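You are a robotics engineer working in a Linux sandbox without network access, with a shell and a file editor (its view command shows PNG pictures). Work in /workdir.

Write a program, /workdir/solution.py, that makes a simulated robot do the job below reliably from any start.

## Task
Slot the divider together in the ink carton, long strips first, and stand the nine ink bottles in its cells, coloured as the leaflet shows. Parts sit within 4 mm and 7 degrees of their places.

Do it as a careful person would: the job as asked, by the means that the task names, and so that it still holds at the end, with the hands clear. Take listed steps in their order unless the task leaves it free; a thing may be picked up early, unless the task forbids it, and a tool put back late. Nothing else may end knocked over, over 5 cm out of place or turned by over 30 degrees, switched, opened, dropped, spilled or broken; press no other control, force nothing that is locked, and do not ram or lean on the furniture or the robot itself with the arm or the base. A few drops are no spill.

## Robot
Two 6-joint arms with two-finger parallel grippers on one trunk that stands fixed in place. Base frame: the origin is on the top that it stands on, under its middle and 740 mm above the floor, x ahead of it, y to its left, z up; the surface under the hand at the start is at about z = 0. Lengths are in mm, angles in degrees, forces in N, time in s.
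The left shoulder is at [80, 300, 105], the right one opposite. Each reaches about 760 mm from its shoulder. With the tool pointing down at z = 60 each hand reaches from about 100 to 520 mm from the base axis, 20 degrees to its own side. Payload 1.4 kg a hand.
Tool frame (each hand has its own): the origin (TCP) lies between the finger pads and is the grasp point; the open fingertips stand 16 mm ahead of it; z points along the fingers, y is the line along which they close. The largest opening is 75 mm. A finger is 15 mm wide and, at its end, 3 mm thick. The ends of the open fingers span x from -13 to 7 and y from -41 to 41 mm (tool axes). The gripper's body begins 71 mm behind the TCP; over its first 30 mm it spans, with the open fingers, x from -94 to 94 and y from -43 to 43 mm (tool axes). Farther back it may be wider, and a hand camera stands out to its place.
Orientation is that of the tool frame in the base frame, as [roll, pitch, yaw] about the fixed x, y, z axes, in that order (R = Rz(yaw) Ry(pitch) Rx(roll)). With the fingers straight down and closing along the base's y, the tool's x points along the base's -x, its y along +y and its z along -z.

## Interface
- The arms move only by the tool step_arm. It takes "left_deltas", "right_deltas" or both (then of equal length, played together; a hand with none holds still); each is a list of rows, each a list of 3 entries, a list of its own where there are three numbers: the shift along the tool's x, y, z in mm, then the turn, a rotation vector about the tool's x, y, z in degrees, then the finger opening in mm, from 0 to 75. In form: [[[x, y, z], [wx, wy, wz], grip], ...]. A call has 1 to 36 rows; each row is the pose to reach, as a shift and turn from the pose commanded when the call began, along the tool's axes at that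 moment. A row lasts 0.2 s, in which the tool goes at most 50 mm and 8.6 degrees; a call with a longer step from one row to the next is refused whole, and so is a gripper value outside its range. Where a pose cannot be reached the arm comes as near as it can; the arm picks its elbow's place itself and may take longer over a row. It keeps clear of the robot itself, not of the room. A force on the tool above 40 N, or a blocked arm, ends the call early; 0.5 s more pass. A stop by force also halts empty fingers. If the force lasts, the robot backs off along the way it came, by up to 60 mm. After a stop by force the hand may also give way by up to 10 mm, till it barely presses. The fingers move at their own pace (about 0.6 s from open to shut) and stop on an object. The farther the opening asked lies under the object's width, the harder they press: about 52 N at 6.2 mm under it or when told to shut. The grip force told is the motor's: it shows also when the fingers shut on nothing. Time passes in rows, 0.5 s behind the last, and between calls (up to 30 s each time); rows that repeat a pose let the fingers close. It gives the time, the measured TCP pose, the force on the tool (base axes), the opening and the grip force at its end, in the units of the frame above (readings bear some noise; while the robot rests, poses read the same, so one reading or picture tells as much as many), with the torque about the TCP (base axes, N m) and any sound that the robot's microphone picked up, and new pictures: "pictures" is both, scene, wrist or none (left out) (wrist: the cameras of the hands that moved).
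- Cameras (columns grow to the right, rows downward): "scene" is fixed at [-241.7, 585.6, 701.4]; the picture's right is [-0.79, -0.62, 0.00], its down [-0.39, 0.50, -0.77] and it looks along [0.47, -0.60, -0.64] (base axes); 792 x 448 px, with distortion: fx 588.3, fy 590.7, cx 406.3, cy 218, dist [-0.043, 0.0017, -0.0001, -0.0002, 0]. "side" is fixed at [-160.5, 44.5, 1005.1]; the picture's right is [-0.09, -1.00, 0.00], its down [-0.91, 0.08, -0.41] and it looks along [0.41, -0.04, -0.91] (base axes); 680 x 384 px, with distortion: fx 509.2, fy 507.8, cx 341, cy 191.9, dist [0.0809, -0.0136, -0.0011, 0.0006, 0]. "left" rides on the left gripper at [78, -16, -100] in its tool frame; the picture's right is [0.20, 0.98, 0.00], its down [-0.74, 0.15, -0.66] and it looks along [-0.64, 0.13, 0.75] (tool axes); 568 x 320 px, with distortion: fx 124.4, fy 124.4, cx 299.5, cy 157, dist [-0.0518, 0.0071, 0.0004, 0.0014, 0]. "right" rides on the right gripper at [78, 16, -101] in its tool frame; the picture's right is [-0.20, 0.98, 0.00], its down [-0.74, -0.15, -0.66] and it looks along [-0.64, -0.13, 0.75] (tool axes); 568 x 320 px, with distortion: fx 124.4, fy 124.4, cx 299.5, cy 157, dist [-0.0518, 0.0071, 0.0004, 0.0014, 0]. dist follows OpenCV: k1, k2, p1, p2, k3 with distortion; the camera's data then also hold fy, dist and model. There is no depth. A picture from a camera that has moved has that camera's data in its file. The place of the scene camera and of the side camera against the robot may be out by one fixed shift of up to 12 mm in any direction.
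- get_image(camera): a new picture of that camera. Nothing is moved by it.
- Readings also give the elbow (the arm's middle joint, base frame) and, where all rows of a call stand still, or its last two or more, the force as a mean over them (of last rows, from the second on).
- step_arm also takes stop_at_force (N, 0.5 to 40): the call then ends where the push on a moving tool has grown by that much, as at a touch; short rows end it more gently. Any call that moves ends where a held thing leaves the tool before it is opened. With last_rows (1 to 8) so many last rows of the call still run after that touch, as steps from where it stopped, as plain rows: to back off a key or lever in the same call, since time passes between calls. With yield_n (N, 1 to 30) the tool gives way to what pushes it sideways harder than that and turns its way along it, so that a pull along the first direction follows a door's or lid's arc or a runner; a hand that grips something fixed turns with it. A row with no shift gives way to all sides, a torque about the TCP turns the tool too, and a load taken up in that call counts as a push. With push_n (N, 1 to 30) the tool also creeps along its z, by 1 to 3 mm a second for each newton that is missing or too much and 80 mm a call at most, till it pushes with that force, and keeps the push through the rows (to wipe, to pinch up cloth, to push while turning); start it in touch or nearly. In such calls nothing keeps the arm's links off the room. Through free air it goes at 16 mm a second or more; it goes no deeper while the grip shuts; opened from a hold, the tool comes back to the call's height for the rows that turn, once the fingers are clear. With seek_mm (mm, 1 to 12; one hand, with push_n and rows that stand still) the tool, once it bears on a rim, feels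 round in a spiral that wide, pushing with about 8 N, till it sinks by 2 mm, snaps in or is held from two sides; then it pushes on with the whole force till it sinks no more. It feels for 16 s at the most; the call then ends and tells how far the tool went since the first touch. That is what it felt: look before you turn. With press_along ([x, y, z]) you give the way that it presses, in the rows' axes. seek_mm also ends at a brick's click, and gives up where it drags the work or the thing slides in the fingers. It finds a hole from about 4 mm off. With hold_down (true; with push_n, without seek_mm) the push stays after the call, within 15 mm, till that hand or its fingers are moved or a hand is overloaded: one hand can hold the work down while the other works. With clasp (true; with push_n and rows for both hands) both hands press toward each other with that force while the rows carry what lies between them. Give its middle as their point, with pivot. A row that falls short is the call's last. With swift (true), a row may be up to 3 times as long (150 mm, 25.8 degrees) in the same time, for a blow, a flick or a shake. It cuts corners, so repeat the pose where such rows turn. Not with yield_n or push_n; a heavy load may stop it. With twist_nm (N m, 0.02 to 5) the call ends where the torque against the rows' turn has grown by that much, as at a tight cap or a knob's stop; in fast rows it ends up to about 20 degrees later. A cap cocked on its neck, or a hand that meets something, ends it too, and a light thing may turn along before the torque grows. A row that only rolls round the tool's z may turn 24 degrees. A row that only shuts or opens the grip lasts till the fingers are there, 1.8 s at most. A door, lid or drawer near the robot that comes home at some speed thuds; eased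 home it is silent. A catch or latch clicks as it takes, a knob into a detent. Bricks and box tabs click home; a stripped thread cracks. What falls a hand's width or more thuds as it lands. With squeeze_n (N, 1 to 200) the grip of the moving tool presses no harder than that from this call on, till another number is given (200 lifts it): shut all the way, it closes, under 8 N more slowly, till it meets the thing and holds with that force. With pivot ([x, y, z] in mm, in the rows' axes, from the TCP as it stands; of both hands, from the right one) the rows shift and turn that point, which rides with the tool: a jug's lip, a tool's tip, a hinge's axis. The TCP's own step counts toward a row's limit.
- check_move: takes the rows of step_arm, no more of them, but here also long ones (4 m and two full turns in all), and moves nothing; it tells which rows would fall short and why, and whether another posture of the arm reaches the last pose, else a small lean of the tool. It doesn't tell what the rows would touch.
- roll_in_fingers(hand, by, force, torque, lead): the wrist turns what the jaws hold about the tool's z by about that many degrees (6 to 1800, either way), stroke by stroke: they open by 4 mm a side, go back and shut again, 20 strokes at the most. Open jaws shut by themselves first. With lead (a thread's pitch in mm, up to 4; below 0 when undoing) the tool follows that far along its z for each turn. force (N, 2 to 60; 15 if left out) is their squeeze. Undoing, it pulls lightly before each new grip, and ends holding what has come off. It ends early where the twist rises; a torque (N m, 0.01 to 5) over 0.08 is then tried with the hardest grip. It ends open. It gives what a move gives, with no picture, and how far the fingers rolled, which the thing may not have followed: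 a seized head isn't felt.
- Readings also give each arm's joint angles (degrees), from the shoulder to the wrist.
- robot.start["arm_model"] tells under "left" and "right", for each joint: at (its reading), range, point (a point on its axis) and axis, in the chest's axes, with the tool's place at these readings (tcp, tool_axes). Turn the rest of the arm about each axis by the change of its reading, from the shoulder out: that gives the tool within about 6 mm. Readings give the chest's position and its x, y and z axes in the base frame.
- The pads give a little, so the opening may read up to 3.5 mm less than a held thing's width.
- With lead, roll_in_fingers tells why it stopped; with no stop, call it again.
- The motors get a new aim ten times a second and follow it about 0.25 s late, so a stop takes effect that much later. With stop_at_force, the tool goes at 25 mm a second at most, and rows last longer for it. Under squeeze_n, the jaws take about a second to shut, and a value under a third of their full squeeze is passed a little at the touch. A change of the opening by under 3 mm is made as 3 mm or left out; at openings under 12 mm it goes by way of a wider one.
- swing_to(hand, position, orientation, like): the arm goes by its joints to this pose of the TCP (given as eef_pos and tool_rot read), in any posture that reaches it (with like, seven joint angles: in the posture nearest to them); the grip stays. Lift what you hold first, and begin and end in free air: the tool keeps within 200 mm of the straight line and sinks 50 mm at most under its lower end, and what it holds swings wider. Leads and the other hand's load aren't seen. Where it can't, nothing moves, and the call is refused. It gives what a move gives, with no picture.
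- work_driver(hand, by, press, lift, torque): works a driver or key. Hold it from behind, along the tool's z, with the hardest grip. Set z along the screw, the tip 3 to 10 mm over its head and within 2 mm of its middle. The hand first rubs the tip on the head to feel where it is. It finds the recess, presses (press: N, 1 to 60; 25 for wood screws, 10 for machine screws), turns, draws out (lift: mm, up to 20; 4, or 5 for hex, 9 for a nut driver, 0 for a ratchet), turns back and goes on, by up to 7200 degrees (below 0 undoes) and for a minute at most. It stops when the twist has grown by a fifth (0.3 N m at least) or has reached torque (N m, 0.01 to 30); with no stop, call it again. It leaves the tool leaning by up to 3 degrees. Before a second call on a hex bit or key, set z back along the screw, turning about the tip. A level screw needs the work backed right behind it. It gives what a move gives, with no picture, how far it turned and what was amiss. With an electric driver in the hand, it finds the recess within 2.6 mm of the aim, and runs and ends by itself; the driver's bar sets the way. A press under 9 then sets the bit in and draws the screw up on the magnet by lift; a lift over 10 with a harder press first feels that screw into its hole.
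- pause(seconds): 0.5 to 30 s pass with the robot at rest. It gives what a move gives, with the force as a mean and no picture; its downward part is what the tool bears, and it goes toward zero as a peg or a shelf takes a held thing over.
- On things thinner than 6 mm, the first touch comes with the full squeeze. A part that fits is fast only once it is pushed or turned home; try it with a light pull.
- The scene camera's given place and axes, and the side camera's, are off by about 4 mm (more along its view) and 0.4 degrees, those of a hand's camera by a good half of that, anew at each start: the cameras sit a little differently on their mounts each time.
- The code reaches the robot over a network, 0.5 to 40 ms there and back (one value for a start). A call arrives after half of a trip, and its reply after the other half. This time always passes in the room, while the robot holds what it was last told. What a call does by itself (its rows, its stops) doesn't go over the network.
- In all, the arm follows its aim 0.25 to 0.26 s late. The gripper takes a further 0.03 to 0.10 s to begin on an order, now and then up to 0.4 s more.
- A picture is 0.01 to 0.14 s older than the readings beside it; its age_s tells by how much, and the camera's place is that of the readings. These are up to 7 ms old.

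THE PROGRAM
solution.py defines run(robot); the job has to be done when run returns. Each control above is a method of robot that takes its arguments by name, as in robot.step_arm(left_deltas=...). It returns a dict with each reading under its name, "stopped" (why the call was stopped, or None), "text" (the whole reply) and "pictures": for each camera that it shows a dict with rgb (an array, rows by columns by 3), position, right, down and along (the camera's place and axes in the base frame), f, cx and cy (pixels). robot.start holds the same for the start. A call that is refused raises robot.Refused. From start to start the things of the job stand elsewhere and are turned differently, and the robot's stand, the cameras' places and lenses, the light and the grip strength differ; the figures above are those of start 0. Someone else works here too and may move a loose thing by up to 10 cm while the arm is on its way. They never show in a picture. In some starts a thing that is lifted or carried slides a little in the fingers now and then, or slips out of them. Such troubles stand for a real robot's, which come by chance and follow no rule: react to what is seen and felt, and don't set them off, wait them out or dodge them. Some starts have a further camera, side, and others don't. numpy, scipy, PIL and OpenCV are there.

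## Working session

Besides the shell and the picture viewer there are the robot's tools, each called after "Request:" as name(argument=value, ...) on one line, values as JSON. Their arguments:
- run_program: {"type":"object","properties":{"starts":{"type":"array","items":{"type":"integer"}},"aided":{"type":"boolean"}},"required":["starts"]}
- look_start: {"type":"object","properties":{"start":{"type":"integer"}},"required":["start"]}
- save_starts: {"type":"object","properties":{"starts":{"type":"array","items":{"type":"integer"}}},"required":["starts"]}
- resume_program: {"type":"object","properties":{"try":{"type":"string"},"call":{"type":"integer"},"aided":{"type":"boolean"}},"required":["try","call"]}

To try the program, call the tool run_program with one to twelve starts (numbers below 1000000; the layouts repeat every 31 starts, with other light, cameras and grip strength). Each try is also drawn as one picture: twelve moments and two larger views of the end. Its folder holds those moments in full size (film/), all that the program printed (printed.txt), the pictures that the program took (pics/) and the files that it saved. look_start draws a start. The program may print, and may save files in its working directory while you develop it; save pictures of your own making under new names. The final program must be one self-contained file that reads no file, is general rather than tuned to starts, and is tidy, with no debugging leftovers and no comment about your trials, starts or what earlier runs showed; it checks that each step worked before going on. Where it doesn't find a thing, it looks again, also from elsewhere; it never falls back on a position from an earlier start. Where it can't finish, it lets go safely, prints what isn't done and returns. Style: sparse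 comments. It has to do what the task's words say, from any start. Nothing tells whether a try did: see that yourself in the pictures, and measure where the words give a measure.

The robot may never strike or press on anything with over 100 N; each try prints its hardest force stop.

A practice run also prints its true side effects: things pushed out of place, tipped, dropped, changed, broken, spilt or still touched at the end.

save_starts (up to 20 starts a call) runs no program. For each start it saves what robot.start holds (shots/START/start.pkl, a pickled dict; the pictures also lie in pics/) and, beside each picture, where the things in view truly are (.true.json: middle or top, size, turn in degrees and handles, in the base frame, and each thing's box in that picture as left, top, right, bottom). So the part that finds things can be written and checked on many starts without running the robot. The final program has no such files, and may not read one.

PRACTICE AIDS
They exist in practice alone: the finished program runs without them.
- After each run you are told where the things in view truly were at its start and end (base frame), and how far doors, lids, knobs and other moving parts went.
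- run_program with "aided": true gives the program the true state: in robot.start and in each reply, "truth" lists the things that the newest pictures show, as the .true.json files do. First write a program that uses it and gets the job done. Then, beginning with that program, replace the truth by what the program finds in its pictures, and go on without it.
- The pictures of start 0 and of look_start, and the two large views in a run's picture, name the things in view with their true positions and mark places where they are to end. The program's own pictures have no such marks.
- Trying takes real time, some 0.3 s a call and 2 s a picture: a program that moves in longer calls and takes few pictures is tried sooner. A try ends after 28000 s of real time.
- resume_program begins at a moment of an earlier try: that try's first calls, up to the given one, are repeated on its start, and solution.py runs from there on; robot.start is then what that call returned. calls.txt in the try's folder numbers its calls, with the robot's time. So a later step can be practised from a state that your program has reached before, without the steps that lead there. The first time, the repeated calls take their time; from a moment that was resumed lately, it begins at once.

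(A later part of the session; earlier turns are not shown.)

Request:
run_program(starts=[200,201,202,203,204,205,206,207,208,209,210,211])

```text
start 200: the program ran to its end; ended at 629 s after 416 calls; force stops 0; side effects: none; picture: runs/023_start200/film.png
truly, at the start (base frame, mm): ink carton middle [244.0, -81.0, 25.0], turned -79.0 degrees; long divider strip middle [210.0, 148.0, 33.0], turned -86.0 degrees; short divider strip middle [298.0, 154.0, 33.0], turned -86.0 degrees; long divider strip middle [254.0, 151.0, 33.0], turned -86.0 degrees; short divider strip middle [342.0, 157.0, 33.0], turned -86.0 degrees; red ink bottle middle [402.0, -389.0, 40.0], turned -120.0 degrees; green ink bottle middle [255.0, -237.0, 40.0], turned -96.0 degrees; blue ink bottle middle [329.0, -374.0, 40.0], turned 32.0 degrees; green ink bottle middle [397.0, -95.0, 40.0], turned -11.0 degrees; yellow ink bottle middle [406.0, -305.0, 40.0], turned -124.0 degrees; green ink bottle middle [112.0, -126.0, 40.0], turned 168.0 degrees; blue ink bottle middle [63.0, 83.0, 40.0], turned -26.0 degrees; green ink bottle middle [388.0, -200.0, 40.0], turned -118.0 degrees; red ink bottle middle [93.0, -2.0, 40.0], turned -24.0 degrees; red plug middle [303.0, 302.0, 7.0], turned -90.0 degrees; red plug middle [303.0, 388.0, 7.0], turned -90.0 degrees
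truly, at the end (base frame, mm): ink carton middle [245.0, -80.0, 25.0], turned -78.0 degrees; long divider strip middle [222.0, -85.0, 25.0], turned -80.0 degrees; short divider strip middle [240.0, -54.0, 25.0], turned 11.0 degrees; long divider strip middle [268.0, -75.0, 25.0], turned -78.0 degrees; short divider strip middle [250.0, -106.0, 25.0], turned 11.0 degrees; red ink bottle middle [187.0, -40.0, 43.0], turned -15.0 degrees; green ink bottle middle [253.0, -132.0, 43.0], turned -53.0 degrees; blue ink bottle middle [209.0, -142.0, 43.0], turned 89.0 degrees; green ink bottle middle [235.0, -27.0, 43.0], turned 15.0 degrees; yellow ink bottle middle [245.0, -81.0, 43.0], turned -81.0 degrees; green ink bottle middle [290.0, -67.0, 43.0], turned -164.0 degrees; blue ink bottle middle [277.0, -15.0, 43.0], turned 48.0 degrees; green ink bottle middle [199.0, -90.0, 43.0], turned -76.0 degrees; red ink bottle middle [301.0, -126.0, 43.0], turned -73.0 degrees; red lead middle [191.0, 345.0, 3.0]; red plug middle [303.0, 388.0, 7.0], turned -90.0 degrees
Done: the divider is built and the nine bottles stand in their cells.

start 201: the program ran to its end; ended at 280 s after 116 calls; force stops 0; side effects: none; picture: runs/023_start201/film.png
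truly, at the start (base frame, mm): ink carton middle [261.0, 26.0, 25.0], turned 0.0 degrees; long divider strip middle [242.0, 203.0, 33.0], turned -78.0 degrees; short divider strip middle [328.0, 222.0, 33.0], turned -78.0 degrees; long divider strip middle [285.0, 212.0, 33.0], turned -78.0 degrees; short divider strip middle [371.0, 231.0, 33.0], turned -78.0 degrees; red ink bottle middle [102.0, -29.0, 40.0], turned -153.0 degrees; green ink bottle middle [184.0, -112.0, 40.0], turned -152.0 degrees; blue ink bottle middle [-25.0, -131.0, 40.0], turned -157.0 degrees; green ink bottle middle [297.0, -93.0, 40.0], turned -113.0 degrees; yellow ink bottle middle [476.0, -305.0, 40.0], turned -35.0 degrees; green ink bottle middle [117.0, 93.0, 40.0], turned 92.0 degrees; blue ink bottle middle [314.0, -208.0, 40.0], turned -131.0 degrees; green ink bottle middle [407.0, -171.0, 40.0], turned -96.0 degrees; red ink bottle middle [98.0, -160.0, 40.0], turned -105.0 degrees; strip stand middle [306.0, 217.0, 11.0], turned -78.0 degrees; red plug middle [303.0, 402.0, 7.0], turned -90.0 degrees
truly, at the end (base frame, mm): ink carton middle [261.0, 26.0, 25.0], turned 0.0 degrees; long divider strip middle [242.0, 203.0, 33.0], turned -78.0 degrees; short divider strip middle [328.0, 222.0, 33.0], turned -78.0 degrees; long divider strip middle [285.0, 212.0, 33.0], turned -78.0 degrees; short divider strip middle [371.0, 231.0, 33.0], turned -78.0 degrees; red ink bottle middle [102.0, -29.0, 40.0], turned -153.0 degrees; green ink bottle middle [184.0, -112.0, 40.0], turned -152.0 degrees; blue ink bottle middle [-25.0, -131.0, 40.0], turned -157.0 degrees; green ink bottle middle [297.0, -93.0, 40.0], turned -113.0 degrees; yellow ink bottle middle [476.0,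 -305.0, 40.0], turned -35.0 degrees; green ink bottle middle [117.0, 93.0, 40.0], turned 92.0 degrees; blue ink bottle middle [314.0, -208.0, 40.0], turned -131.0 degrees; green ink bottle middle [407.0, -171.0, 40.0], turned -96.0 degrees; red ink bottle middle [98.0, -160.0, 40.0], turned -105.0 degrees; red plug middle [303.0, 402.0, 7.0], turned -90.0 degrees; red lead middle [191.0, 445.0, 3.0]
Not done: 4 of the 4 strips and 9 of the 9 bottles are not in place (the stand is no longer there).

start 202: the program ran to its end; ended at 715 s after 473 calls; force stops 0; side effects: none; picture: runs/023_start202/film.png
truly, at the start (base frame, mm): ink carton middle [365.0, -235.0, 25.0], turned -101.0 degrees; long divider strip middle [315.0, -52.0, 33.0], turned -69.0 degrees; short divider strip middle [397.0, -20.0, 33.0], turned -69.0 degrees; long divider strip middle [356.0, -36.0, 33.0], turned -69.0 degrees; short divider strip middle [438.0, -4.0, 33.0], turned -69.0 degrees; red ink bottle middle [497.0, -212.0, 40.0], turned -104.0 degrees; green ink bottle middle [199.0, -251.0, 40.0], turned -179.0 degrees; blue ink bottle middle [160.0, -349.0, 40.0], turned 134.0 degrees; green ink bottle middle [362.0, -464.0, 40.0], turned -154.0 degrees; yellow ink bottle middle [392.0, -538.0, 40.0], turned -93.0 degrees; green ink bottle middle [361.0, -616.0, 40.0], turned 108.0 degrees; blue ink bottle middle [226.0, -186.0, 40.0], turned 107.0 degrees; green ink bottle middle [429.0, -379.0, 40.0], turned 87.0 degrees; red ink bottle middle [168.0, -468.0, 40.0], turned 138.0 degrees; blue plug middle [404.0, 252.0, 7.0], turned -90.0 degrees; blue plug middle [404.0, 338.0, 7.0], turned -90.0 degrees
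truly, at the end (base frame, mm): ink carton middle [358.0, -241.0, 25.0], turned -101.0 degrees; long divider strip middle [381.0, -246.0, 25.0], turned -100.0 degrees; short divider strip middle [353.0, -267.0, 25.0], turned 169.0 degrees; long divider strip middle [334.0, -237.0, 25.0], turned -99.0 degrees; short divider strip middle [362.0, -215.0, 25.0], turned 169.0 degrees; red ink bottle middle [321.0, -182.0, 43.0], turned -83.0 degrees; green ink bottle middle [347.0, -293.0, 43.0], turned -157.0 degrees; blue ink bottle middle [415.0, -197.0, 43.0], turned -159.0 degrees; green ink bottle middle [366.0, -189.0, 43.0], turned -104.0 degrees; yellow ink bottle middle [357.0, -243.0, 43.0], turned -55.0 degrees; green ink bottle middle [404.0, -252.0, 43.0], turned 158.0 degrees; blue ink bottle middle [302.0, -284.0, 43.0], turned 100.0 degrees; green ink bottle middle [311.0, -234.0, 43.0], turned 137.0 degrees; red ink bottle middle [394.0, -302.0, 43.0], turned -140.0 degrees; blue lead middle [291.0, 295.0, 3.0]; blue plug middle [404.0, 338.0, 7.0], turned -90.0 degrees
Done: the divider is built and the nine bottles stand in their cells.

start 203: the program ran to its end; ended at 861 s after 521 calls; force stops 0; side effects: none; picture: runs/023_start203/film.png
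truly, at the start (base frame, mm): ink carton middle [336.0, -235.0, 25.0], turned -93.0 degrees; long divider strip middle [252.0, -12.0, 33.0], turned -112.0 degrees; short divider strip middle [334.0, -45.0, 33.0], turned -112.0 degrees; long divider strip middle [293.0, -29.0, 33.0], turned -112.0 degrees; short divider strip middle [375.0, -62.0, 33.0], turned -112.0 degrees; red ink bottle middle [240.0, -613.0, 40.0], turned -103.0 degrees; green ink bottle middle [126.0, -459.0, 40.0], turned 178.0 degrees; blue ink bottle middle [204.0, -539.0, 40.0], turned 4.0 degrees; green ink bottle middle [484.0, -304.0, 40.0], turned -179.0 degrees; yellow ink bottle middle [443.0, -578.0, 40.0], turned -115.0 degrees; green ink bottle middle [212.0, -419.0, 40.0], turned -68.0 degrees; blue ink bottle middle [185.0, -328.0, 40.0], turned 118.0 degrees; green ink bottle middle [287.0, -396.0, 40.0], turned -145.0 degrees; red ink bottle middle [382.0, -435.0, 40.0], turned -71.0 degrees; blue plug middle [404.0, 252.0, 7.0], turned -90.0 degrees; blue plug middle [404.0, 338.0, 7.0], turned -90.0 degrees
truly, at the end (base frame, mm): ink carton middle [340.0, -232.0, 25.0], turned -95.0 degrees; long divider strip middle [316.0, -230.0, 25.0], turned -96.0 degrees; short divider strip middle [342.0, -205.0, 25.0], turned 175.0 degrees; long divider strip middle [363.0, -234.0, 25.0], turned -94.0 degrees; short divider strip middle [337.0, -259.0, 25.0], turned 175.0 degrees; red ink bottle middle [300.0, -175.0, 43.0], turned -15.0 degrees; green ink bottle middle [292.0, -228.0, 43.0], turned -79.0 degrees; blue ink bottle middle [288.0, -281.0, 43.0], turned 77.0 degrees; green ink bottle middle [384.0, -236.0, 43.0], turned -169.0 degrees; yellow ink bottle middle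 [340.0, -230.0, 43.0], turned -73.0 degrees; green ink bottle middle [337.0, -284.0, 43.0], turned -38.0 degrees; blue ink bottle middle [388.0, -185.0, 43.0], turned -170.0 degrees; green ink bottle middle [345.0, -179.0, 43.0], turned 32.0 degrees; red ink bottle middle [380.0, -292.0, 43.0], turned -45.0 degrees; blue lead middle [291.0, 295.0, 3.0]; blue plug middle [404.0, 338.0, 7.0], turned -90.0 degrees
Done: the divider is built and the nine bottles stand in their cells.

start 204: the program ran to its end; ended at 635 s after 425 calls; force stops 0; side effects: none; picture: runs/023_start204/film.png
truly, at the start (base frame, mm): ink carton middle [214.0, -162.0, 25.0], turned -103.0 degrees; long divider strip middle [219.0, 64.0, 33.0], turned -84.0 degrees; short divider strip middle [307.0, 72.0, 33.0], turned -84.0 degrees; long divider strip middle [263.0, 68.0, 33.0], turned -84.0 degrees; short divider strip middle [351.0, 77.0, 33.0], turned -84.0 degrees; red ink bottle middle [359.0, -453.0, 40.0], turned -16.0 degrees; green ink bottle middle [165.0, -27.0, 40.0], turned 83.0 degrees; blue ink bottle middle [47.0, -101.0, 40.0], turned -61.0 degrees; green ink bottle middle [380.0, -89.0, 40.0], turned -82.0 degrees; yellow ink bottle middle [495.0, -394.0, 40.0], turned -89.0 degrees; green ink bottle middle [157.0, -318.0, 40.0], turned 1.0 degrees; blue ink bottle middle [82.0, 65.0, 40.0], turned -95.0 degrees; green ink bottle middle [287.0, -306.0, 40.0], turned 19.0 degrees; red ink bottle middle [186.0, -459.0, 40.0], turned 120.0 degrees; red plug middle [303.0, 288.0, 7.0], turned -90.0 degrees; blue plug middle [304.0, 352.0, 7.0], turned -90.0 degrees
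truly, at the end (base frame, mm): ink carton middle [203.0, -156.0, 25.0], turned -100.0 degrees; long divider strip middle [226.0, -160.0, 25.0], turned -100.0 degrees; short divider strip middle [198.0, -182.0, 25.0], turned 170.0 degrees; long divider strip middle [180.0, -152.0, 25.0], turned -99.0 degrees; short divider strip middle [208.0, -130.0, 25.0], turned 170.0 degrees; red ink bottle middle [238.0, -217.0, 43.0], turned 34.0 degrees; green ink bottle middle [157.0, -149.0, 43.0], turned 58.0 degrees; blue ink bottle middle [150.0, -200.0, 43.0], turned -41.0 degrees; green ink bottle middle [211.0, -103.0, 43.0], turned -80.0 degrees; yellow ink bottle middle [202.0, -158.0, 43.0], turned -55.0 degrees; green ink bottle middle [250.0, -165.0, 43.0], turned 82.0 degrees; blue ink bottle middle [257.0, -114.0, 43.0], turned 165.0 degrees; green ink bottle middle [194.0, -209.0, 43.0], turned 39.0 degrees; red ink bottle middle [166.0, -96.0, 43.0], turned -114.0 degrees; blue lead middle [191.0, 395.0, 3.0]; blue plug middle [304.0, 352.0, 7.0], turned -90.0 degrees
Done: the divider is built and the nine bottles stand in their cells.

start 205: the program ran to its end; ended at 603 s after 415 calls; force stops 0; side effects: none; picture: runs/023_start205/film.png
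truly, at the start (base frame, mm): ink carton middle [363.0, -237.0, 25.0], turned -92.0 degrees; long divider strip middle [319.0, -20.0, 33.0], turned -81.0 degrees; short divider strip middle [406.0, -6.0, 33.0], turned -81.0 degrees; long divider strip middle [362.0, -13.0, 33.0], turned -81.0 degrees; short divider strip middle [449.0, 2.0, 33.0], turned -81.0 degrees; red ink bottle middle [233.0, -467.0, 40.0], turned 42.0 degrees; green ink bottle middle [326.0, -414.0, 40.0], turned -37.0 degrees; blue ink bottle middle [334.0, -531.0, 40.0], turned 71.0 degrees; green ink bottle middle [490.0, -169.0, 40.0], turned 2.0 degrees; yellow ink bottle middle [427.0, -575.0, 40.0], turned -128.0 degrees; green ink bottle middle [175.0, -541.0, 40.0], turned 33.0 degrees; blue ink bottle middle [238.0, -147.0, 40.0], turned 125.0 degrees; green ink bottle middle [433.0, -365.0, 40.0], turned 93.0 degrees; red ink bottle middle [244.0, -545.0, 40.0], turned 107.0 degrees; blue plug middle [404.0, 252.0, 7.0], turned -90.0 degrees; blue plug middle [404.0, 338.0, 7.0], turned -90.0 degrees
truly, at the end (base frame, mm): ink carton middle [346.0, -233.0, 25.0], turned -88.0 degrees; long divider strip middle [368.0, -232.0, 25.0], turned -88.0 degrees; short divider strip middle [346.0, -259.0, 25.0], turned -178.0 degrees; long divider strip middle [322.0, -234.0, 25.0], turned -88.0 degrees; short divider strip middle [344.0, -207.0, 25.0], turned -178.0 degrees; red ink bottle middle [296.0, -184.0, 43.0], turned 138.0 degrees; green ink bottle middle [342.0, -182.0, 43.0], turned -4.0 degrees; blue ink bottle middle [391.0, -179.0, 43.0], turned 120.0 degrees; green ink bottle middle [345.0, -287.0, 43.0], turned -9.0 degrees; yellow ink bottle middle [344.0,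 -234.0, 43.0], turned -95.0 degrees; green ink bottle middle [390.0, -232.0, 43.0], turned 97.0 degrees; blue ink bottle middle [301.0, -290.0, 43.0], turned 86.0 degrees; green ink bottle middle [298.0, -234.0, 43.0], turned 126.0 degrees; red ink bottle middle [393.0, -286.0, 43.0], turned 156.0 degrees; blue lead middle [291.0, 295.0, 3.0]; blue plug middle [404.0, 338.0, 7.0], turned -90.0 degrees
Done: the divider is built and the nine bottles stand in their cells.

start 206: the program ran to its end; ended at 830 s after 537 calls; force stops 0; side effects: none; picture: runs/023_start206/film.png
truly, at the start (base frame, mm): ink carton middle [199.0, 170.0, 25.0], turned 168.0 degrees; long divider strip middle [165.0, 409.0, 33.0], turned -126.0 degrees; short divider strip middle [237.0, 357.0, 33.0], turned -126.0 degrees; long divider strip middle [201.0, 383.0, 33.0], turned -126.0 degrees; short divider strip middle [272.0, 332.0, 33.0], turned -126.0 degrees; red ink bottle middle [210.0, -93.0, 40.0], turned -139.0 degrees; green ink bottle middle [57.0, -98.0, 40.0], turned -18.0 degrees; blue ink bottle middle [299.0, -138.0, 40.0], turned 112.0 degrees; green ink bottle middle [343.0, 79.0, 40.0], turned 4.0 degrees; yellow ink bottle middle [466.0, -179.0, 40.0], turned -141.0 degrees; green ink bottle middle [170.0, -22.0, 40.0], turned -102.0 degrees; blue ink bottle middle [399.0, 280.0, 40.0], turned 125.0 degrees; green ink bottle middle [397.0, -18.0, 40.0], turned -168.0 degrees; red ink bottle middle [253.0, -272.0, 40.0], turned -101.0 degrees; ink carton leaflet middle [559.0, 161.0, 133.0], turned -86.0 degrees; strip stand middle [219.0, 370.0, 11.0], turned -126.0 degrees
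truly, at the end (base frame, mm): ink carton middle [200.0, 182.0, 25.0], turned 168.0 degrees; long divider strip middle [195.0, 160.0, 25.0], turned 167.0 degrees; short divider strip middle [174.0, 188.0, 25.0], turned 77.0 degrees; long divider strip middle [205.0, 205.0, 25.0], turned 168.0 degrees; short divider strip middle [226.0, 176.0, 25.0], turned 78.0 degrees; red ink bottle middle [258.0, 216.0, 43.0], turned -76.0 degrees; green ink bottle middle [191.0, 137.0, 43.0], turned -1.0 degrees; blue ink bottle middle [242.0, 126.0, 43.0], turned 141.0 degrees; green ink bottle middle [210.0, 227.0, 43.0], turned 44.0 degrees; yellow ink bottle middle [201.0, 183.0, 43.0], turned -79.0 degrees; green ink bottle middle [151.0, 194.0, 43.0], turned -94.0 degrees; blue ink bottle middle [157.0, 238.0, 43.0], turned 127.0 degrees; green ink bottle middle [256.0, 171.0, 43.0], turned -151.0 degrees; red ink bottle middle [140.0, 150.0, 43.0], turned -8.0 degrees; strip stand middle [219.0, 370.0, 11.0], turned -126.0 degrees; red plug middle [303.0, 502.0, 7.0], turned -90.0 degrees
Done: the divider is built and the nine bottles stand in their cells.

start 207: the program ran to its end; ended at 715 s after 509 calls; force stops 0; side effects: none; picture: runs/023_start207/film.png
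truly, at the start (base frame, mm): ink carton middle [398.0, -243.0, 25.0], turned -90.0 degrees; long divider strip middle [270.0, 15.0, 33.0], turned -127.0 degrees; short divider strip middle [340.0, -38.0, 33.0], turned -127.0 degrees; long divider strip middle [305.0, -11.0, 33.0], turned -127.0 degrees; short divider strip middle [375.0, -65.0, 33.0], turned -127.0 degrees; red ink bottle middle [384.0, -454.0, 40.0], turned 36.0 degrees; green ink bottle middle [290.0, -401.0, 40.0], turned -94.0 degrees; blue ink bottle middle [166.0, -597.0, 40.0], turned -18.0 degrees; green ink bottle middle [431.0, -376.0, 40.0], turned 78.0 degrees; yellow ink bottle middle [446.0, -537.0, 40.0], turned -154.0 degrees; green ink bottle middle [216.0, -208.0, 40.0], turned -25.0 degrees; blue ink bottle middle [222.0, -365.0, 40.0], turned 177.0 degrees; green ink bottle middle [508.0, -461.0, 40.0], turned -9.0 degrees; red ink bottle middle [422.0, -610.0, 40.0], turned 178.0 degrees; blue plug middle [404.0, 338.0, 7.0], turned -90.0 degrees; blue plug middle [404.0, 252.0, 7.0], turned -90.0 degrees
truly, at the end (base frame, mm): ink carton middle [409.0, -249.0, 25.0], turned -80.0 degrees; long divider strip middle [455.0, -242.0, 6.0], turned -80.0 degrees; short divider strip middle [414.0, -274.0, 29.0], turned -171.0 degrees; long divider strip middle [412.0, -249.0, 6.0], turned -81.0 degrees; short divider strip middle [405.0, -222.0, 29.0], turned -171.0 degrees; red ink bottle middle [354.0, -207.0, 43.0], turned 91.0 degrees; green ink bottle middle [416.0, -300.0, 47.0], turned -70.0 degrees; blue ink bottle middle [443.0, -188.0, 47.0], turned 68.0 degrees; green ink bottle middle [362.0, -256.0, 43.0], turned 102.0 degrees; yellow ink bottle middle [408.0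, -250.0, 47.0], turned -114.0 degrees; green ink bottle middle [398.0, -200.0, 47.0], turned -15.0 degrees; blue ink bottle middle [371.0, -309.0, 43.0], turned -142.0 degrees; green ink bottle middle [455.0, -240.0, 47.0], turned 15.0 degrees; red ink bottle middle [462.0, -292.0, 47.0], turned -142.0 degrees; blue lead middle [291.0, 295.0, 3.0]; blue plug middle [404.0, 338.0, 7.0], turned -90.0 degrees
Done: the divider is built and the nine bottles stand in their cells.

start 208: the program ran to its end; ended at 641 s after 424 calls; force stops 0; side effects: none; picture: runs/023_start208/film.png
truly, at the start (base frame, mm): ink carton middle [318.0, 159.0, 25.0], turned 178.0 degrees; long divider strip middle [218.0, 364.0, 33.0], turned -102.0 degrees; short divider strip middle [304.0, 346.0, 33.0], turned -102.0 degrees; long divider strip middle [261.0, 355.0, 33.0], turned -102.0 degrees; short divider strip middle [347.0, 337.0, 33.0], turned -102.0 degrees; red ink bottle middle [236.0, -153.0, 40.0], turned -73.0 degrees; green ink bottle middle [156.0, 40.0, 40.0], turned -70.0 degrees; blue ink bottle middle [482.0, -139.0, 40.0], turned 4.0 degrees; green ink bottle middle [384.0, -1.0, 40.0], turned 8.0 degrees; yellow ink bottle middle [251.0, 15.0, 40.0], turned -13.0 degrees; green ink bottle middle [162.0, 179.0, 40.0], turned -1.0 degrees; blue ink bottle middle [251.0, -223.0, 40.0], turned 138.0 degrees; green ink bottle middle [276.0, -76.0, 40.0], turned 68.0 degrees; red ink bottle middle [94.0, -72.0, 40.0], turned 0.0 degrees; strip stand middle [283.0, 350.0, 11.0], turned -102.0 degrees; ink carton leaflet middle [542.0, 157.0, 133.0], turned -91.0 degrees
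truly, at the end (base frame, mm): ink carton middle [311.0, 177.0, 25.0], turned -178.0 degrees; long divider strip middle [311.0, 154.0, 25.0], turned -179.0 degrees; short divider strip middle [285.0, 176.0, 25.0], turned 91.0 degrees; long divider strip middle [310.0, 200.0, 25.0], turned -178.0 degrees; short divider strip middle [337.0, 177.0, 25.0], turned 92.0 degrees; red ink bottle middle [258.0, 130.0, 43.0], turned -55.0 degrees; green ink bottle middle [364.0, 179.0, 43.0], turned -37.0 degrees; blue ink bottle middle [256.0, 220.0, 43.0], turned 52.0 degrees; green ink bottle middle [258.0, 176.0, 43.0], turned -5.0 degrees; yellow ink bottle middle [310.0, 178.0, 43.0], turned 5.0 degrees; green ink bottle middle [307.0, 223.0, 43.0], turned 1.0 degrees; blue ink bottle middle [364.0, 130.0, 43.0], turned -174.0 degrees; green ink bottle middle [312.0, 130.0, 43.0], turned 86.0 degrees; red ink bottle middle [362.0, 225.0, 43.0], turned 94.0 degrees; strip stand middle [286.0, 350.0, 11.0], turned -102.0 degrees; red plug middle [303.0, 502.0, 7.0], turned -90.0 degrees
Done: the divider is built and the nine bottles stand in their cells.

start 209: the program ran to its end; ended at 617 s after 420 calls; force stops 0; side effects: none; picture: runs/023_start209/film.png
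truly, at the start (base frame, mm): ink carton middle [221.0, -38.0, 25.0], turned 176.0 degrees; long divider strip middle [250.0, 255.0, 33.0], turned -123.0 degrees; short divider strip middle [324.0, 206.0, 33.0], turned -123.0 degrees; long divider strip middle [287.0, 230.0, 33.0], turned -123.0 degrees; short divider strip middle [361.0, 182.0, 33.0], turned -123.0 degrees; red ink bottle middle [228.0, -307.0, 40.0], turned 48.0 degrees; green ink bottle middle [107.0, 100.0, 40.0], turned -111.0 degrees; blue ink bottle middle [-25.0, -122.0, 40.0], turned 65.0 degrees; green ink bottle middle [390.0, -79.0, 40.0], turned -144.0 degrees; yellow ink bottle middle [385.0, -225.0, 40.0], turned -112.0 degrees; green ink bottle middle [158.0, -168.0, 40.0], turned 162.0 degrees; blue ink bottle middle [377.0, 36.0, 40.0], turned -77.0 degrees; green ink bottle middle [290.0, -221.0, 40.0], turned 25.0 degrees; red ink bottle middle [90.0, -83.0, 40.0], turned 49.0 degrees; strip stand middle [305.0, 218.0, 11.0], turned -123.0 degrees; red plug middle [303.0, 402.0, 7.0], turned -90.0 degrees
truly, at the end (base frame, mm): ink carton middle [217.0, -23.0, 25.0], turned 177.0 degrees; long divider strip middle [215.0, -46.0, 25.0], turned 175.0 degrees; short divider strip middle [190.0, -21.0, 25.0], turned 87.0 degrees; long divider strip middle [217.0, 0.0, 25.0], turned 176.0 degrees; short divider strip middle [242.0, -25.0, 25.0], turned 87.0 degrees; red ink bottle middle [161.0, -68.0, 43.0], turned 152.0 degrees; green ink bottle middle [164.0, -18.0, 43.0], turned -129.0 degrees; blue ink bottle middle [266.0, -74.0, 43.0], turned 35.0 degrees; green ink bottle middle [269.0, -27.0, 43.0], turned -116.0 degrees; yellow ink bottle middle [217.0, -24.0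, 43.0], turned -69.0 degrees; green ink bottle middle [219.0, 23.0, 43.0], turned -169.0 degrees; blue ink bottle middle [165.0, 26.0, 43.0], turned -93.0 degrees; green ink bottle middle [216.0, -71.0, 43.0], turned 65.0 degrees; red ink bottle middle [272.0, 22.0, 43.0], turned 108.0 degrees; red lead middle [191.0, 445.0, 3.0]; red plug middle [303.0, 402.0, 7.0], turned -90.0 degrees
Done: the divider is built and the nine bottles stand in their cells.

start 210: the program ran to its end; ended at 604 s after 415 calls; force stops 0; side effects: none; picture: runs/023_start210/film.png
truly, at the start (base frame, mm): ink carton middle [295.0, -219.0, 25.0], turned -86.0 degrees; long divider strip middle [252.0, 6.0, 33.0], turned -114.0 degrees; short divider strip middle [333.0, -30.0, 33.0], turned -114.0 degrees; long divider strip middle [293.0, -12.0, 33.0], turned -114.0 degrees; short divider strip middle [373.0, -48.0, 33.0], turned -114.0 degrees; red ink bottle middle [480.0, -336.0, 40.0], turned -179.0 degrees; green ink bottle middle [280.0, -487.0, 40.0], turned -126.0 degrees; blue ink bottle middle [488.0, -564.0, 40.0], turned -150.0 degrees; green ink bottle middle [490.0, -150.0, 40.0], turned 46.0 degrees; yellow ink bottle middle [491.0, -481.0, 40.0], turned -70.0 degrees; green ink bottle middle [354.0, -404.0, 40.0], turned 89.0 degrees; blue ink bottle middle [363.0, -598.0, 40.0], turned 25.0 degrees; green ink bottle middle [461.0, -262.0, 40.0], turned 33.0 degrees; red ink bottle middle [204.0, -385.0, 40.0], turned -56.0 degrees; blue plug middle [404.0, 252.0, 7.0], turned -90.0 degrees; blue plug middle [404.0, 338.0, 7.0], turned -90.0 degrees
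truly, at the end (base frame, mm): ink carton middle [297.0, -223.0, 25.0], turned -89.0 degrees; long divider strip middle [273.0, -223.0, 25.0], turned -90.0 degrees; short divider strip middle [296.0, -196.0, 25.0], turned -180.0 degrees; long divider strip middle [319.0, -222.0, 25.0], turned -89.0 degrees; short divider strip middle [296.0, -250.0, 25.0], turned -179.0 degrees; red ink bottle middle [247.0, -170.0, 43.0], turned -147.0 degrees; green ink bottle middle [249.0, -223.0, 43.0], turned -63.0 degrees; blue ink bottle middle [251.0, -275.0, 43.0], turned -148.0 degrees; green ink bottle middle [297.0, -277.0, 43.0], turned 17.0 degrees; yellow ink bottle middle [295.0, -223.0, 43.0], turned -36.0 degrees; green ink bottle middle [295.0, -170.0, 43.0], turned 135.0 degrees; blue ink bottle middle [340.0, -171.0, 43.0], turned 102.0 degrees; green ink bottle middle [342.0, -224.0, 43.0], turned 49.0 degrees; red ink bottle middle [342.0, -274.0, 43.0], turned -5.0 degrees; blue lead middle [291.0, 295.0, 3.0]; blue plug middle [404.0, 338.0, 7.0], turned -90.0 degrees
Done: the divider is built and the nine bottles stand in their cells.

start 211: the program ran to its end; ended at 645 s after 432 calls; force stops 0; side effects: none; picture: runs/023_start211/film.png
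truly, at the start (base frame, mm): ink carton middle [418.0, -231.0, 25.0], turned 83.0 degrees; long divider strip middle [216.0, 21.0, 33.0], turned -128.0 degrees; short divider strip middle [285.0, -33.0, 33.0], turned -128.0 degrees; long divider strip middle [250.0, -6.0, 33.0], turned -128.0 degrees; short divider strip middle [320.0, -60.0, 33.0], turned -128.0 degrees; red ink bottle middle [168.0, -307.0, 40.0], turned -70.0 degrees; green ink bottle middle [357.0, -438.0, 40.0], turned -87.0 degrees; blue ink bottle middle [355.0, -578.0, 40.0], turned -161.0 degrees; green ink bottle middle [359.0, -372.0, 40.0], turned -3.0 degrees; yellow ink bottle middle [540.0, -435.0, 40.0], turned 101.0 degrees; green ink bottle middle [235.0, -311.0, 40.0], turned 67.0 degrees; blue ink bottle middle [570.0, -616.0, 40.0], turned 157.0 degrees; green ink bottle middle [436.0, -497.0, 40.0], turned -112.0 degrees; red ink bottle middle [175.0, -493.0, 40.0], turned -160.0 degrees; blue plug middle [404.0, 338.0, 7.0], turned -90.0 degrees; blue plug middle [404.0, 252.0, 7.0], turned -90.0 degrees
truly, at the end (base frame, mm): ink carton middle [395.0, -228.0, 25.0], turned 89.0 degrees; long divider strip middle [417.0, -229.0, 25.0], turned -91.0 degrees; short divider strip middle [394.0, -255.0, 25.0], turned 179.0 degrees; long divider strip middle [370.0, -228.0, 25.0], turned -91.0 degrees; short divider strip middle [394.0, -202.0, 25.0], turned 179.0 degrees; red ink bottle middle [442.0, -284.0, 43.0], turned -130.0 degrees; green ink bottle middle [393.0, -175.0, 43.0], turned -43.0 degrees; blue ink bottle middle [347.0, -280.0, 43.0], turned -117.0 degrees; green ink bottle middle [347.0, -228.0, 43.0], turned 56.0 degrees; yellow ink bottle middle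 [393.0, -228.0, 43.0], turned 148.0 degrees; green ink bottle middle [393.0, -281.0, 43.0], turned 97.0 degrees; blue ink bottle middle [440.0, -175.0, 43.0], turned -161.0 degrees; green ink bottle middle [439.0, -230.0, 43.0], turned -71.0 degrees; red ink bottle middle [349.0, -174.0, 43.0], turned -55.0 degrees; blue lead middle [291.0, 295.0, 3.0]; blue plug middle [404.0, 338.0, 7.0], turned -90.0 degrees
Done: the divider is built and the nine bottles stand in their cells.
```

View /workdir/runs/023_start207/film.png

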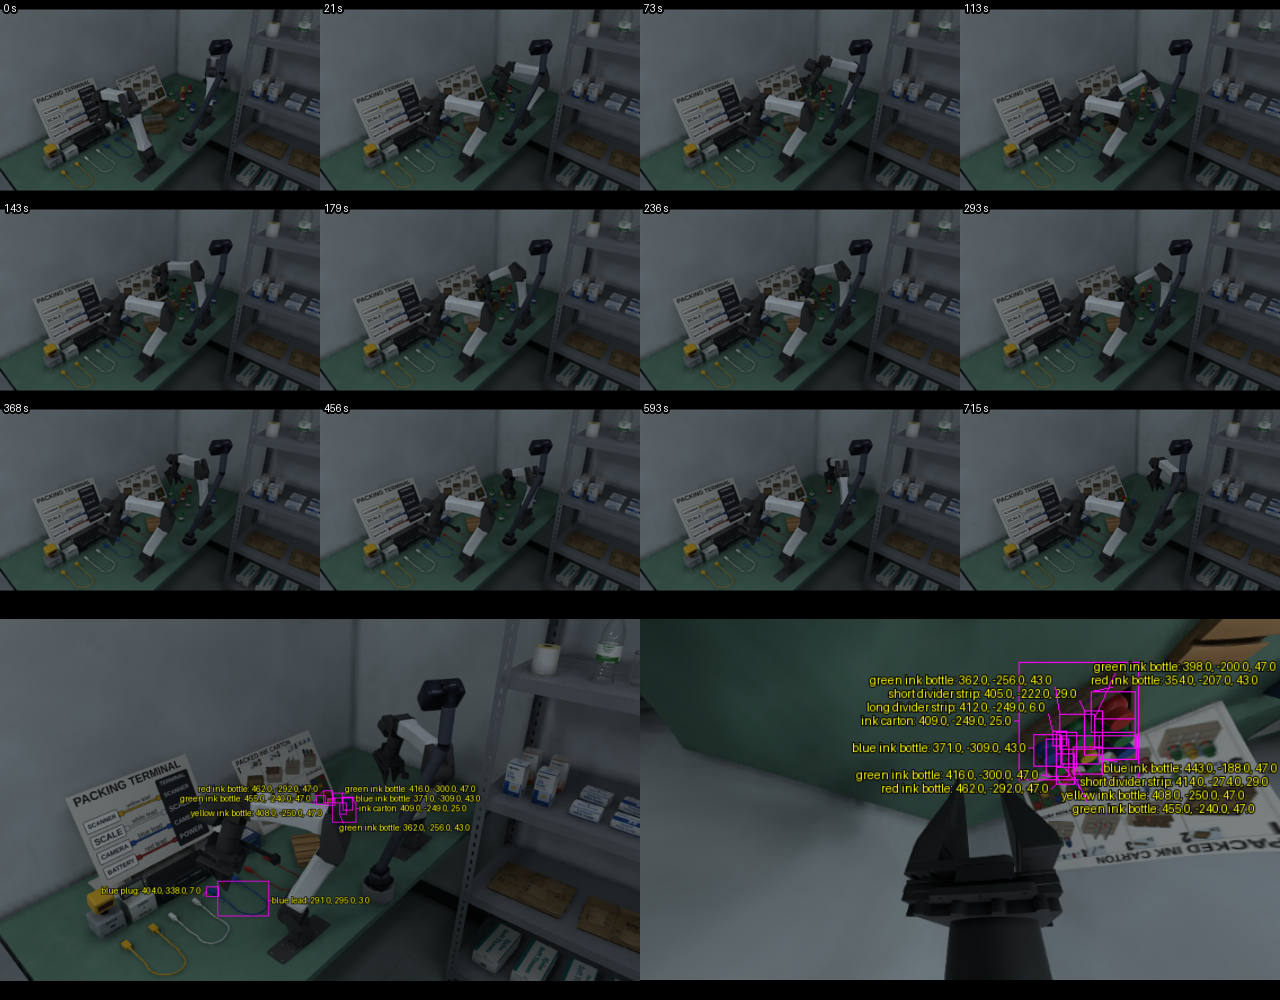

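```bash
cd /workdir/runs/023_start207; ls . film; ls pics | wc -l; ls pics | head -8; sed -n 20,110p calls.txt | cut -c1-150 | head -30; cat ../023_start201/calls.txt | cut -c1-100 | sed -n 18,50p
```

```text
.:
calls.txt
film
film.png
pics
printed.txt
solution.py

film:
00_0s.png
01_21s.png
02_73s.png
03_113s.png
04_143s.png
05_179s.png
06_236s.png
07_293s.png
08_368s.png
09_456s.png
10_593s.png
11_715s.png
362
000_left.json
000_left.png
000_right.json
000_right.png
000_scene.json
000_scene.png
000_side.json
000_side.png
20 53.1 s get_image
21 58.1 s step_arm
22 58.8 s step_arm
23 58.8 s get_image
24 63.8 s step_arm
25 66.1 s step_arm
26 66.1 s get_image
27 70.3 s step_arm
28 73.4 s step_arm
29 73.4 s get_image
30 78.4 s step_arm
31 79.1 s step_arm
32 79.1 s get_image
33 84.1 s step_arm
34 86.4 s step_arm
35 86.4 s get_image
36 90.5 s step_arm
37 104.6 s step_arm
38 104.7 s get_image
39 106.9 s step_arm
40 106.9 s get_image
41 108.7 s step_arm
42 108.7 s get_image
43 109.9 s step_arm
44 112.7 s step_arm
45 112.7 s get_image
46 114.7 s step_arm
47 116.7 s step_arm
48 120.2 s step_arm
49 120.2 s get_image
18 26.9 s step_arm
19 51.6 s step_arm
20 51.6 s get_image
21 56.6 s step_arm
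22 57.3 s step_arm
23 57.4 s get_image
24 62.3 s step_arm
25 64.7 s step_arm
26 64.7 s get_image
27 69.1 s step_arm
28 72.4 s step_arm
29 72.4 s get_image
30 77.4 s step_arm
31 78.1 s step_arm
32 78.1 s get_image
33 83.1 s step_arm
34 85.4 s step_arm
35 85.5 s get_image
36 89.6 s step_arm
37 103.8 s step_arm
38 103.8 s get_image
39 106.7 s step_arm
40 106.7 s get_image
41 110.9 s step_arm
42 112.4 s step_arm
43 116.9 s step_arm
44 117.6 s step_arm
45 118.3 s step_arm
46 118.3 s get_image
47 118.4 s get_image
48 118.4 s get_image
49 118.5 s get_image
50 121.5 s step_arm
```

```bash
cd /workdir/runs/023_start207; ls pics | grep png | sed -n 16,70p | tr '\n' ' '; cat > /workdir/dev/pics.py <<'EOF'
import sys,cv2,numpy as np,glob
run,a,b=sys.argv[1],int(sys.argv[2]),int(sys.argv[3]); n=int(sys.argv[4]) if len(sys.argv)>4 else 4
crop=eval(sys.argv[5]) if len(sys.argv)>5 else (170,0,430,200); s=float(sys.argv[6]) if len(sys.argv)>6 else 1.5
ims=[]
for f in sorted(glob.glob('/workdir/runs/%s/pics/*.png'%run)):
    k=int(f.split('/')[-1][:3])
    if a<=k<=b:
        im=cv2.imread(f).astype(np.float32)[crop[1]:crop[3],crop[0]:crop[2]]
        im=np.clip(im*min(4,230/np.percentile(im,99)),0,255).astype(np.uint8); im=cv2.resize(im,None,fx=s,fy=s,interpolation=cv2.INTER_CUBIC)
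        cv2.putText(im,f.split('/')[-1][:-4],(3,14),0,0.5,(255,255,255),1); ims.append(im)
while len(ims)%n: ims.append(ims[0]*0)
cv2.imwrite('/tmp/m.png',np.vstack([np.hstack(ims[i:i+n]) for i in range(0,len(ims),n)]))
EOF
```

```text
037_right.png 041_right.png 045_right.png 049_right.png 051_right.png 053_right.png 057_right.png 062_right.png 064_right.png 070_right.png 072_right.png 075_right.png 078_right.png 084_right.png 086_right.png 088_right.png 091_right.png 095_right.png 100_right.png 102_right.png 104_right.png 108_right.png 110_right.png 112_right.png 118_right.png 120_right.png 123_right.png 126_right.png 132_right.png 137_right.png 139_right.png 143_right.png 145_right.png 148_right.png 153_right.png 155_right.png 158_right.png 164_right.png 166_right.png 168_right.png 171_right.png 173_right.png 176_right.png 181_right.png 183_right.png 185_right.png 188_right.png 191_right.png 195_right.png 198_right.png 200_right.png 202_right.png 204_right.png 206_right.png 208_right.png 
```

```bash
cd /workdir/dev; python pics.py 023_start207 62 132 4 "(170,0,430,180)" 1.5
```

```text
(no output)
```

View /tmp/m.png

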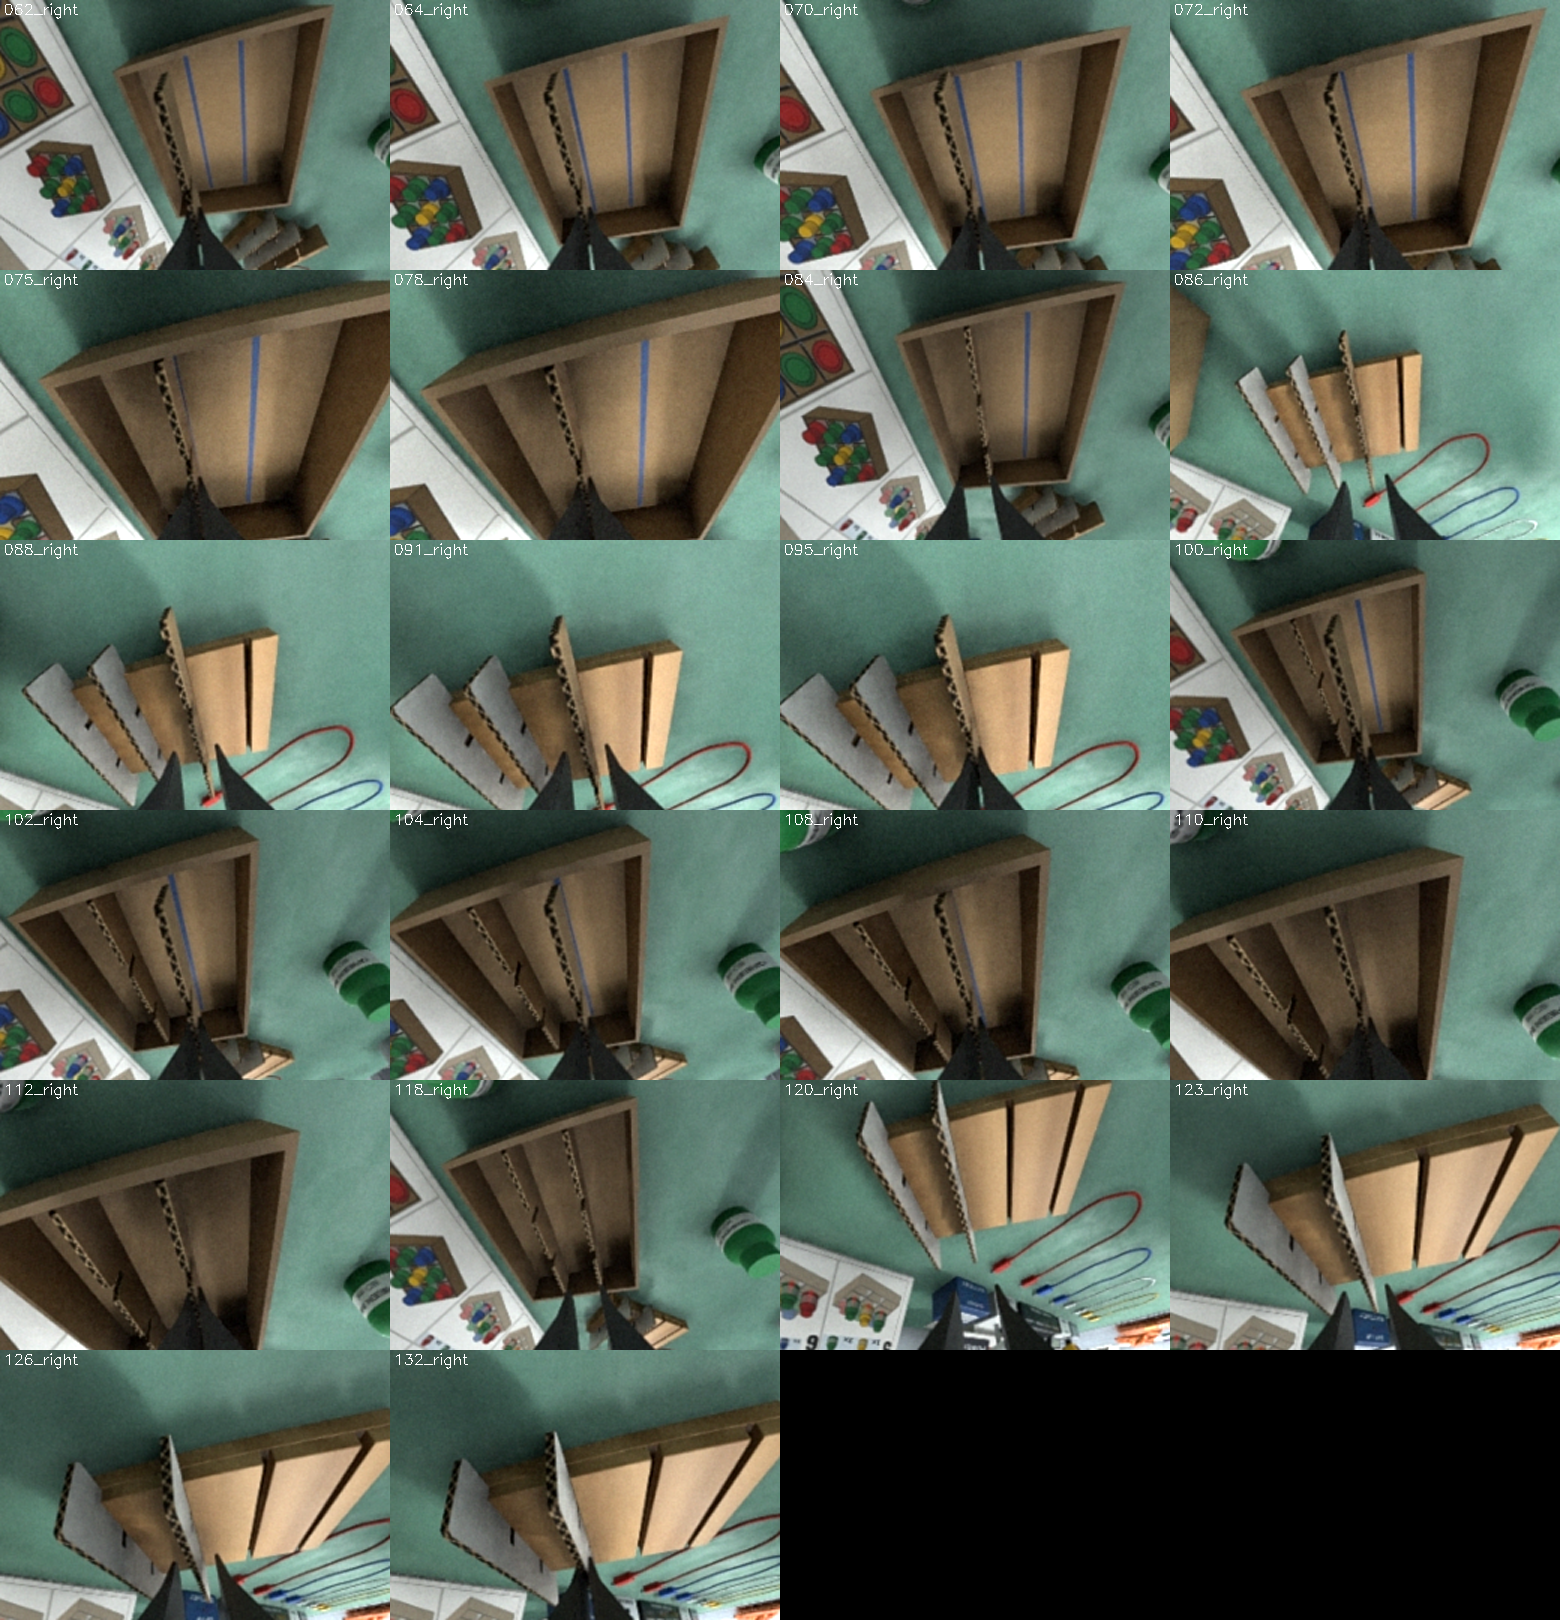

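```bash
cd /workdir/dev; python pics.py 023_start207 137 200 4 "(170,0,430,180)" 1.5; sed -n 136,200p ../runs/023_start207/calls.txt | awk '{printf "%s %s %s; ", $1,$2,substr($4,1,1)}'
```

```text
136 234.9 s; 137 235.7 s; 138 236.4 s; 139 236.4 g; 140 240.2 s; 141 240.2 g; 142 242.7 s; 143 242.7 g; 144 243.9 s; 145 246.4 s; 146 246.4 g; 147 247.8 s; 148 247.8 g; 149 249.2 s; 150 249.2 g; 151 250.5 s; 152 251.6 s; 153 253.3 s; 154 255.3 s; 155 255.3 g; 156 259.1 s; 157 259.1 g; 158 261.5 s; 159 261.5 g; 160 263.1 s; 161 263.1 g; 162 264.2 s; 163 267.2 s; 164 267.2 g; 165 269.2 s; 166 271.1 s; 167 274.2 s; 168 274.3 g; 169 277.2 s; 170 277.2 g; 171 279.3 s; 172 279.3 g; 173 282.9 s; 174 282.9 g; 175 285.8 s; 176 285.8 g; 177 288.6 s; 178 288.6 g; 179 289.9 s; 180 289.9 g; 181 291.4 s; 182 291.4 g; 183 293.3 p; 184 295.0 s; 185 296.7 s; 186 298.6 s; 187 298.6 g; 188 301.6 s; 189 301.6 g; 190 302.7 s; 191 303.6 s; 192 305.4 s; 193 305.4 g; 194 306.5 s; 195 309.6 s; 196 309.6 g; 197 312.1 s; 198 312.1 g; 199 313.2 s; 200 315.5 s; 
```

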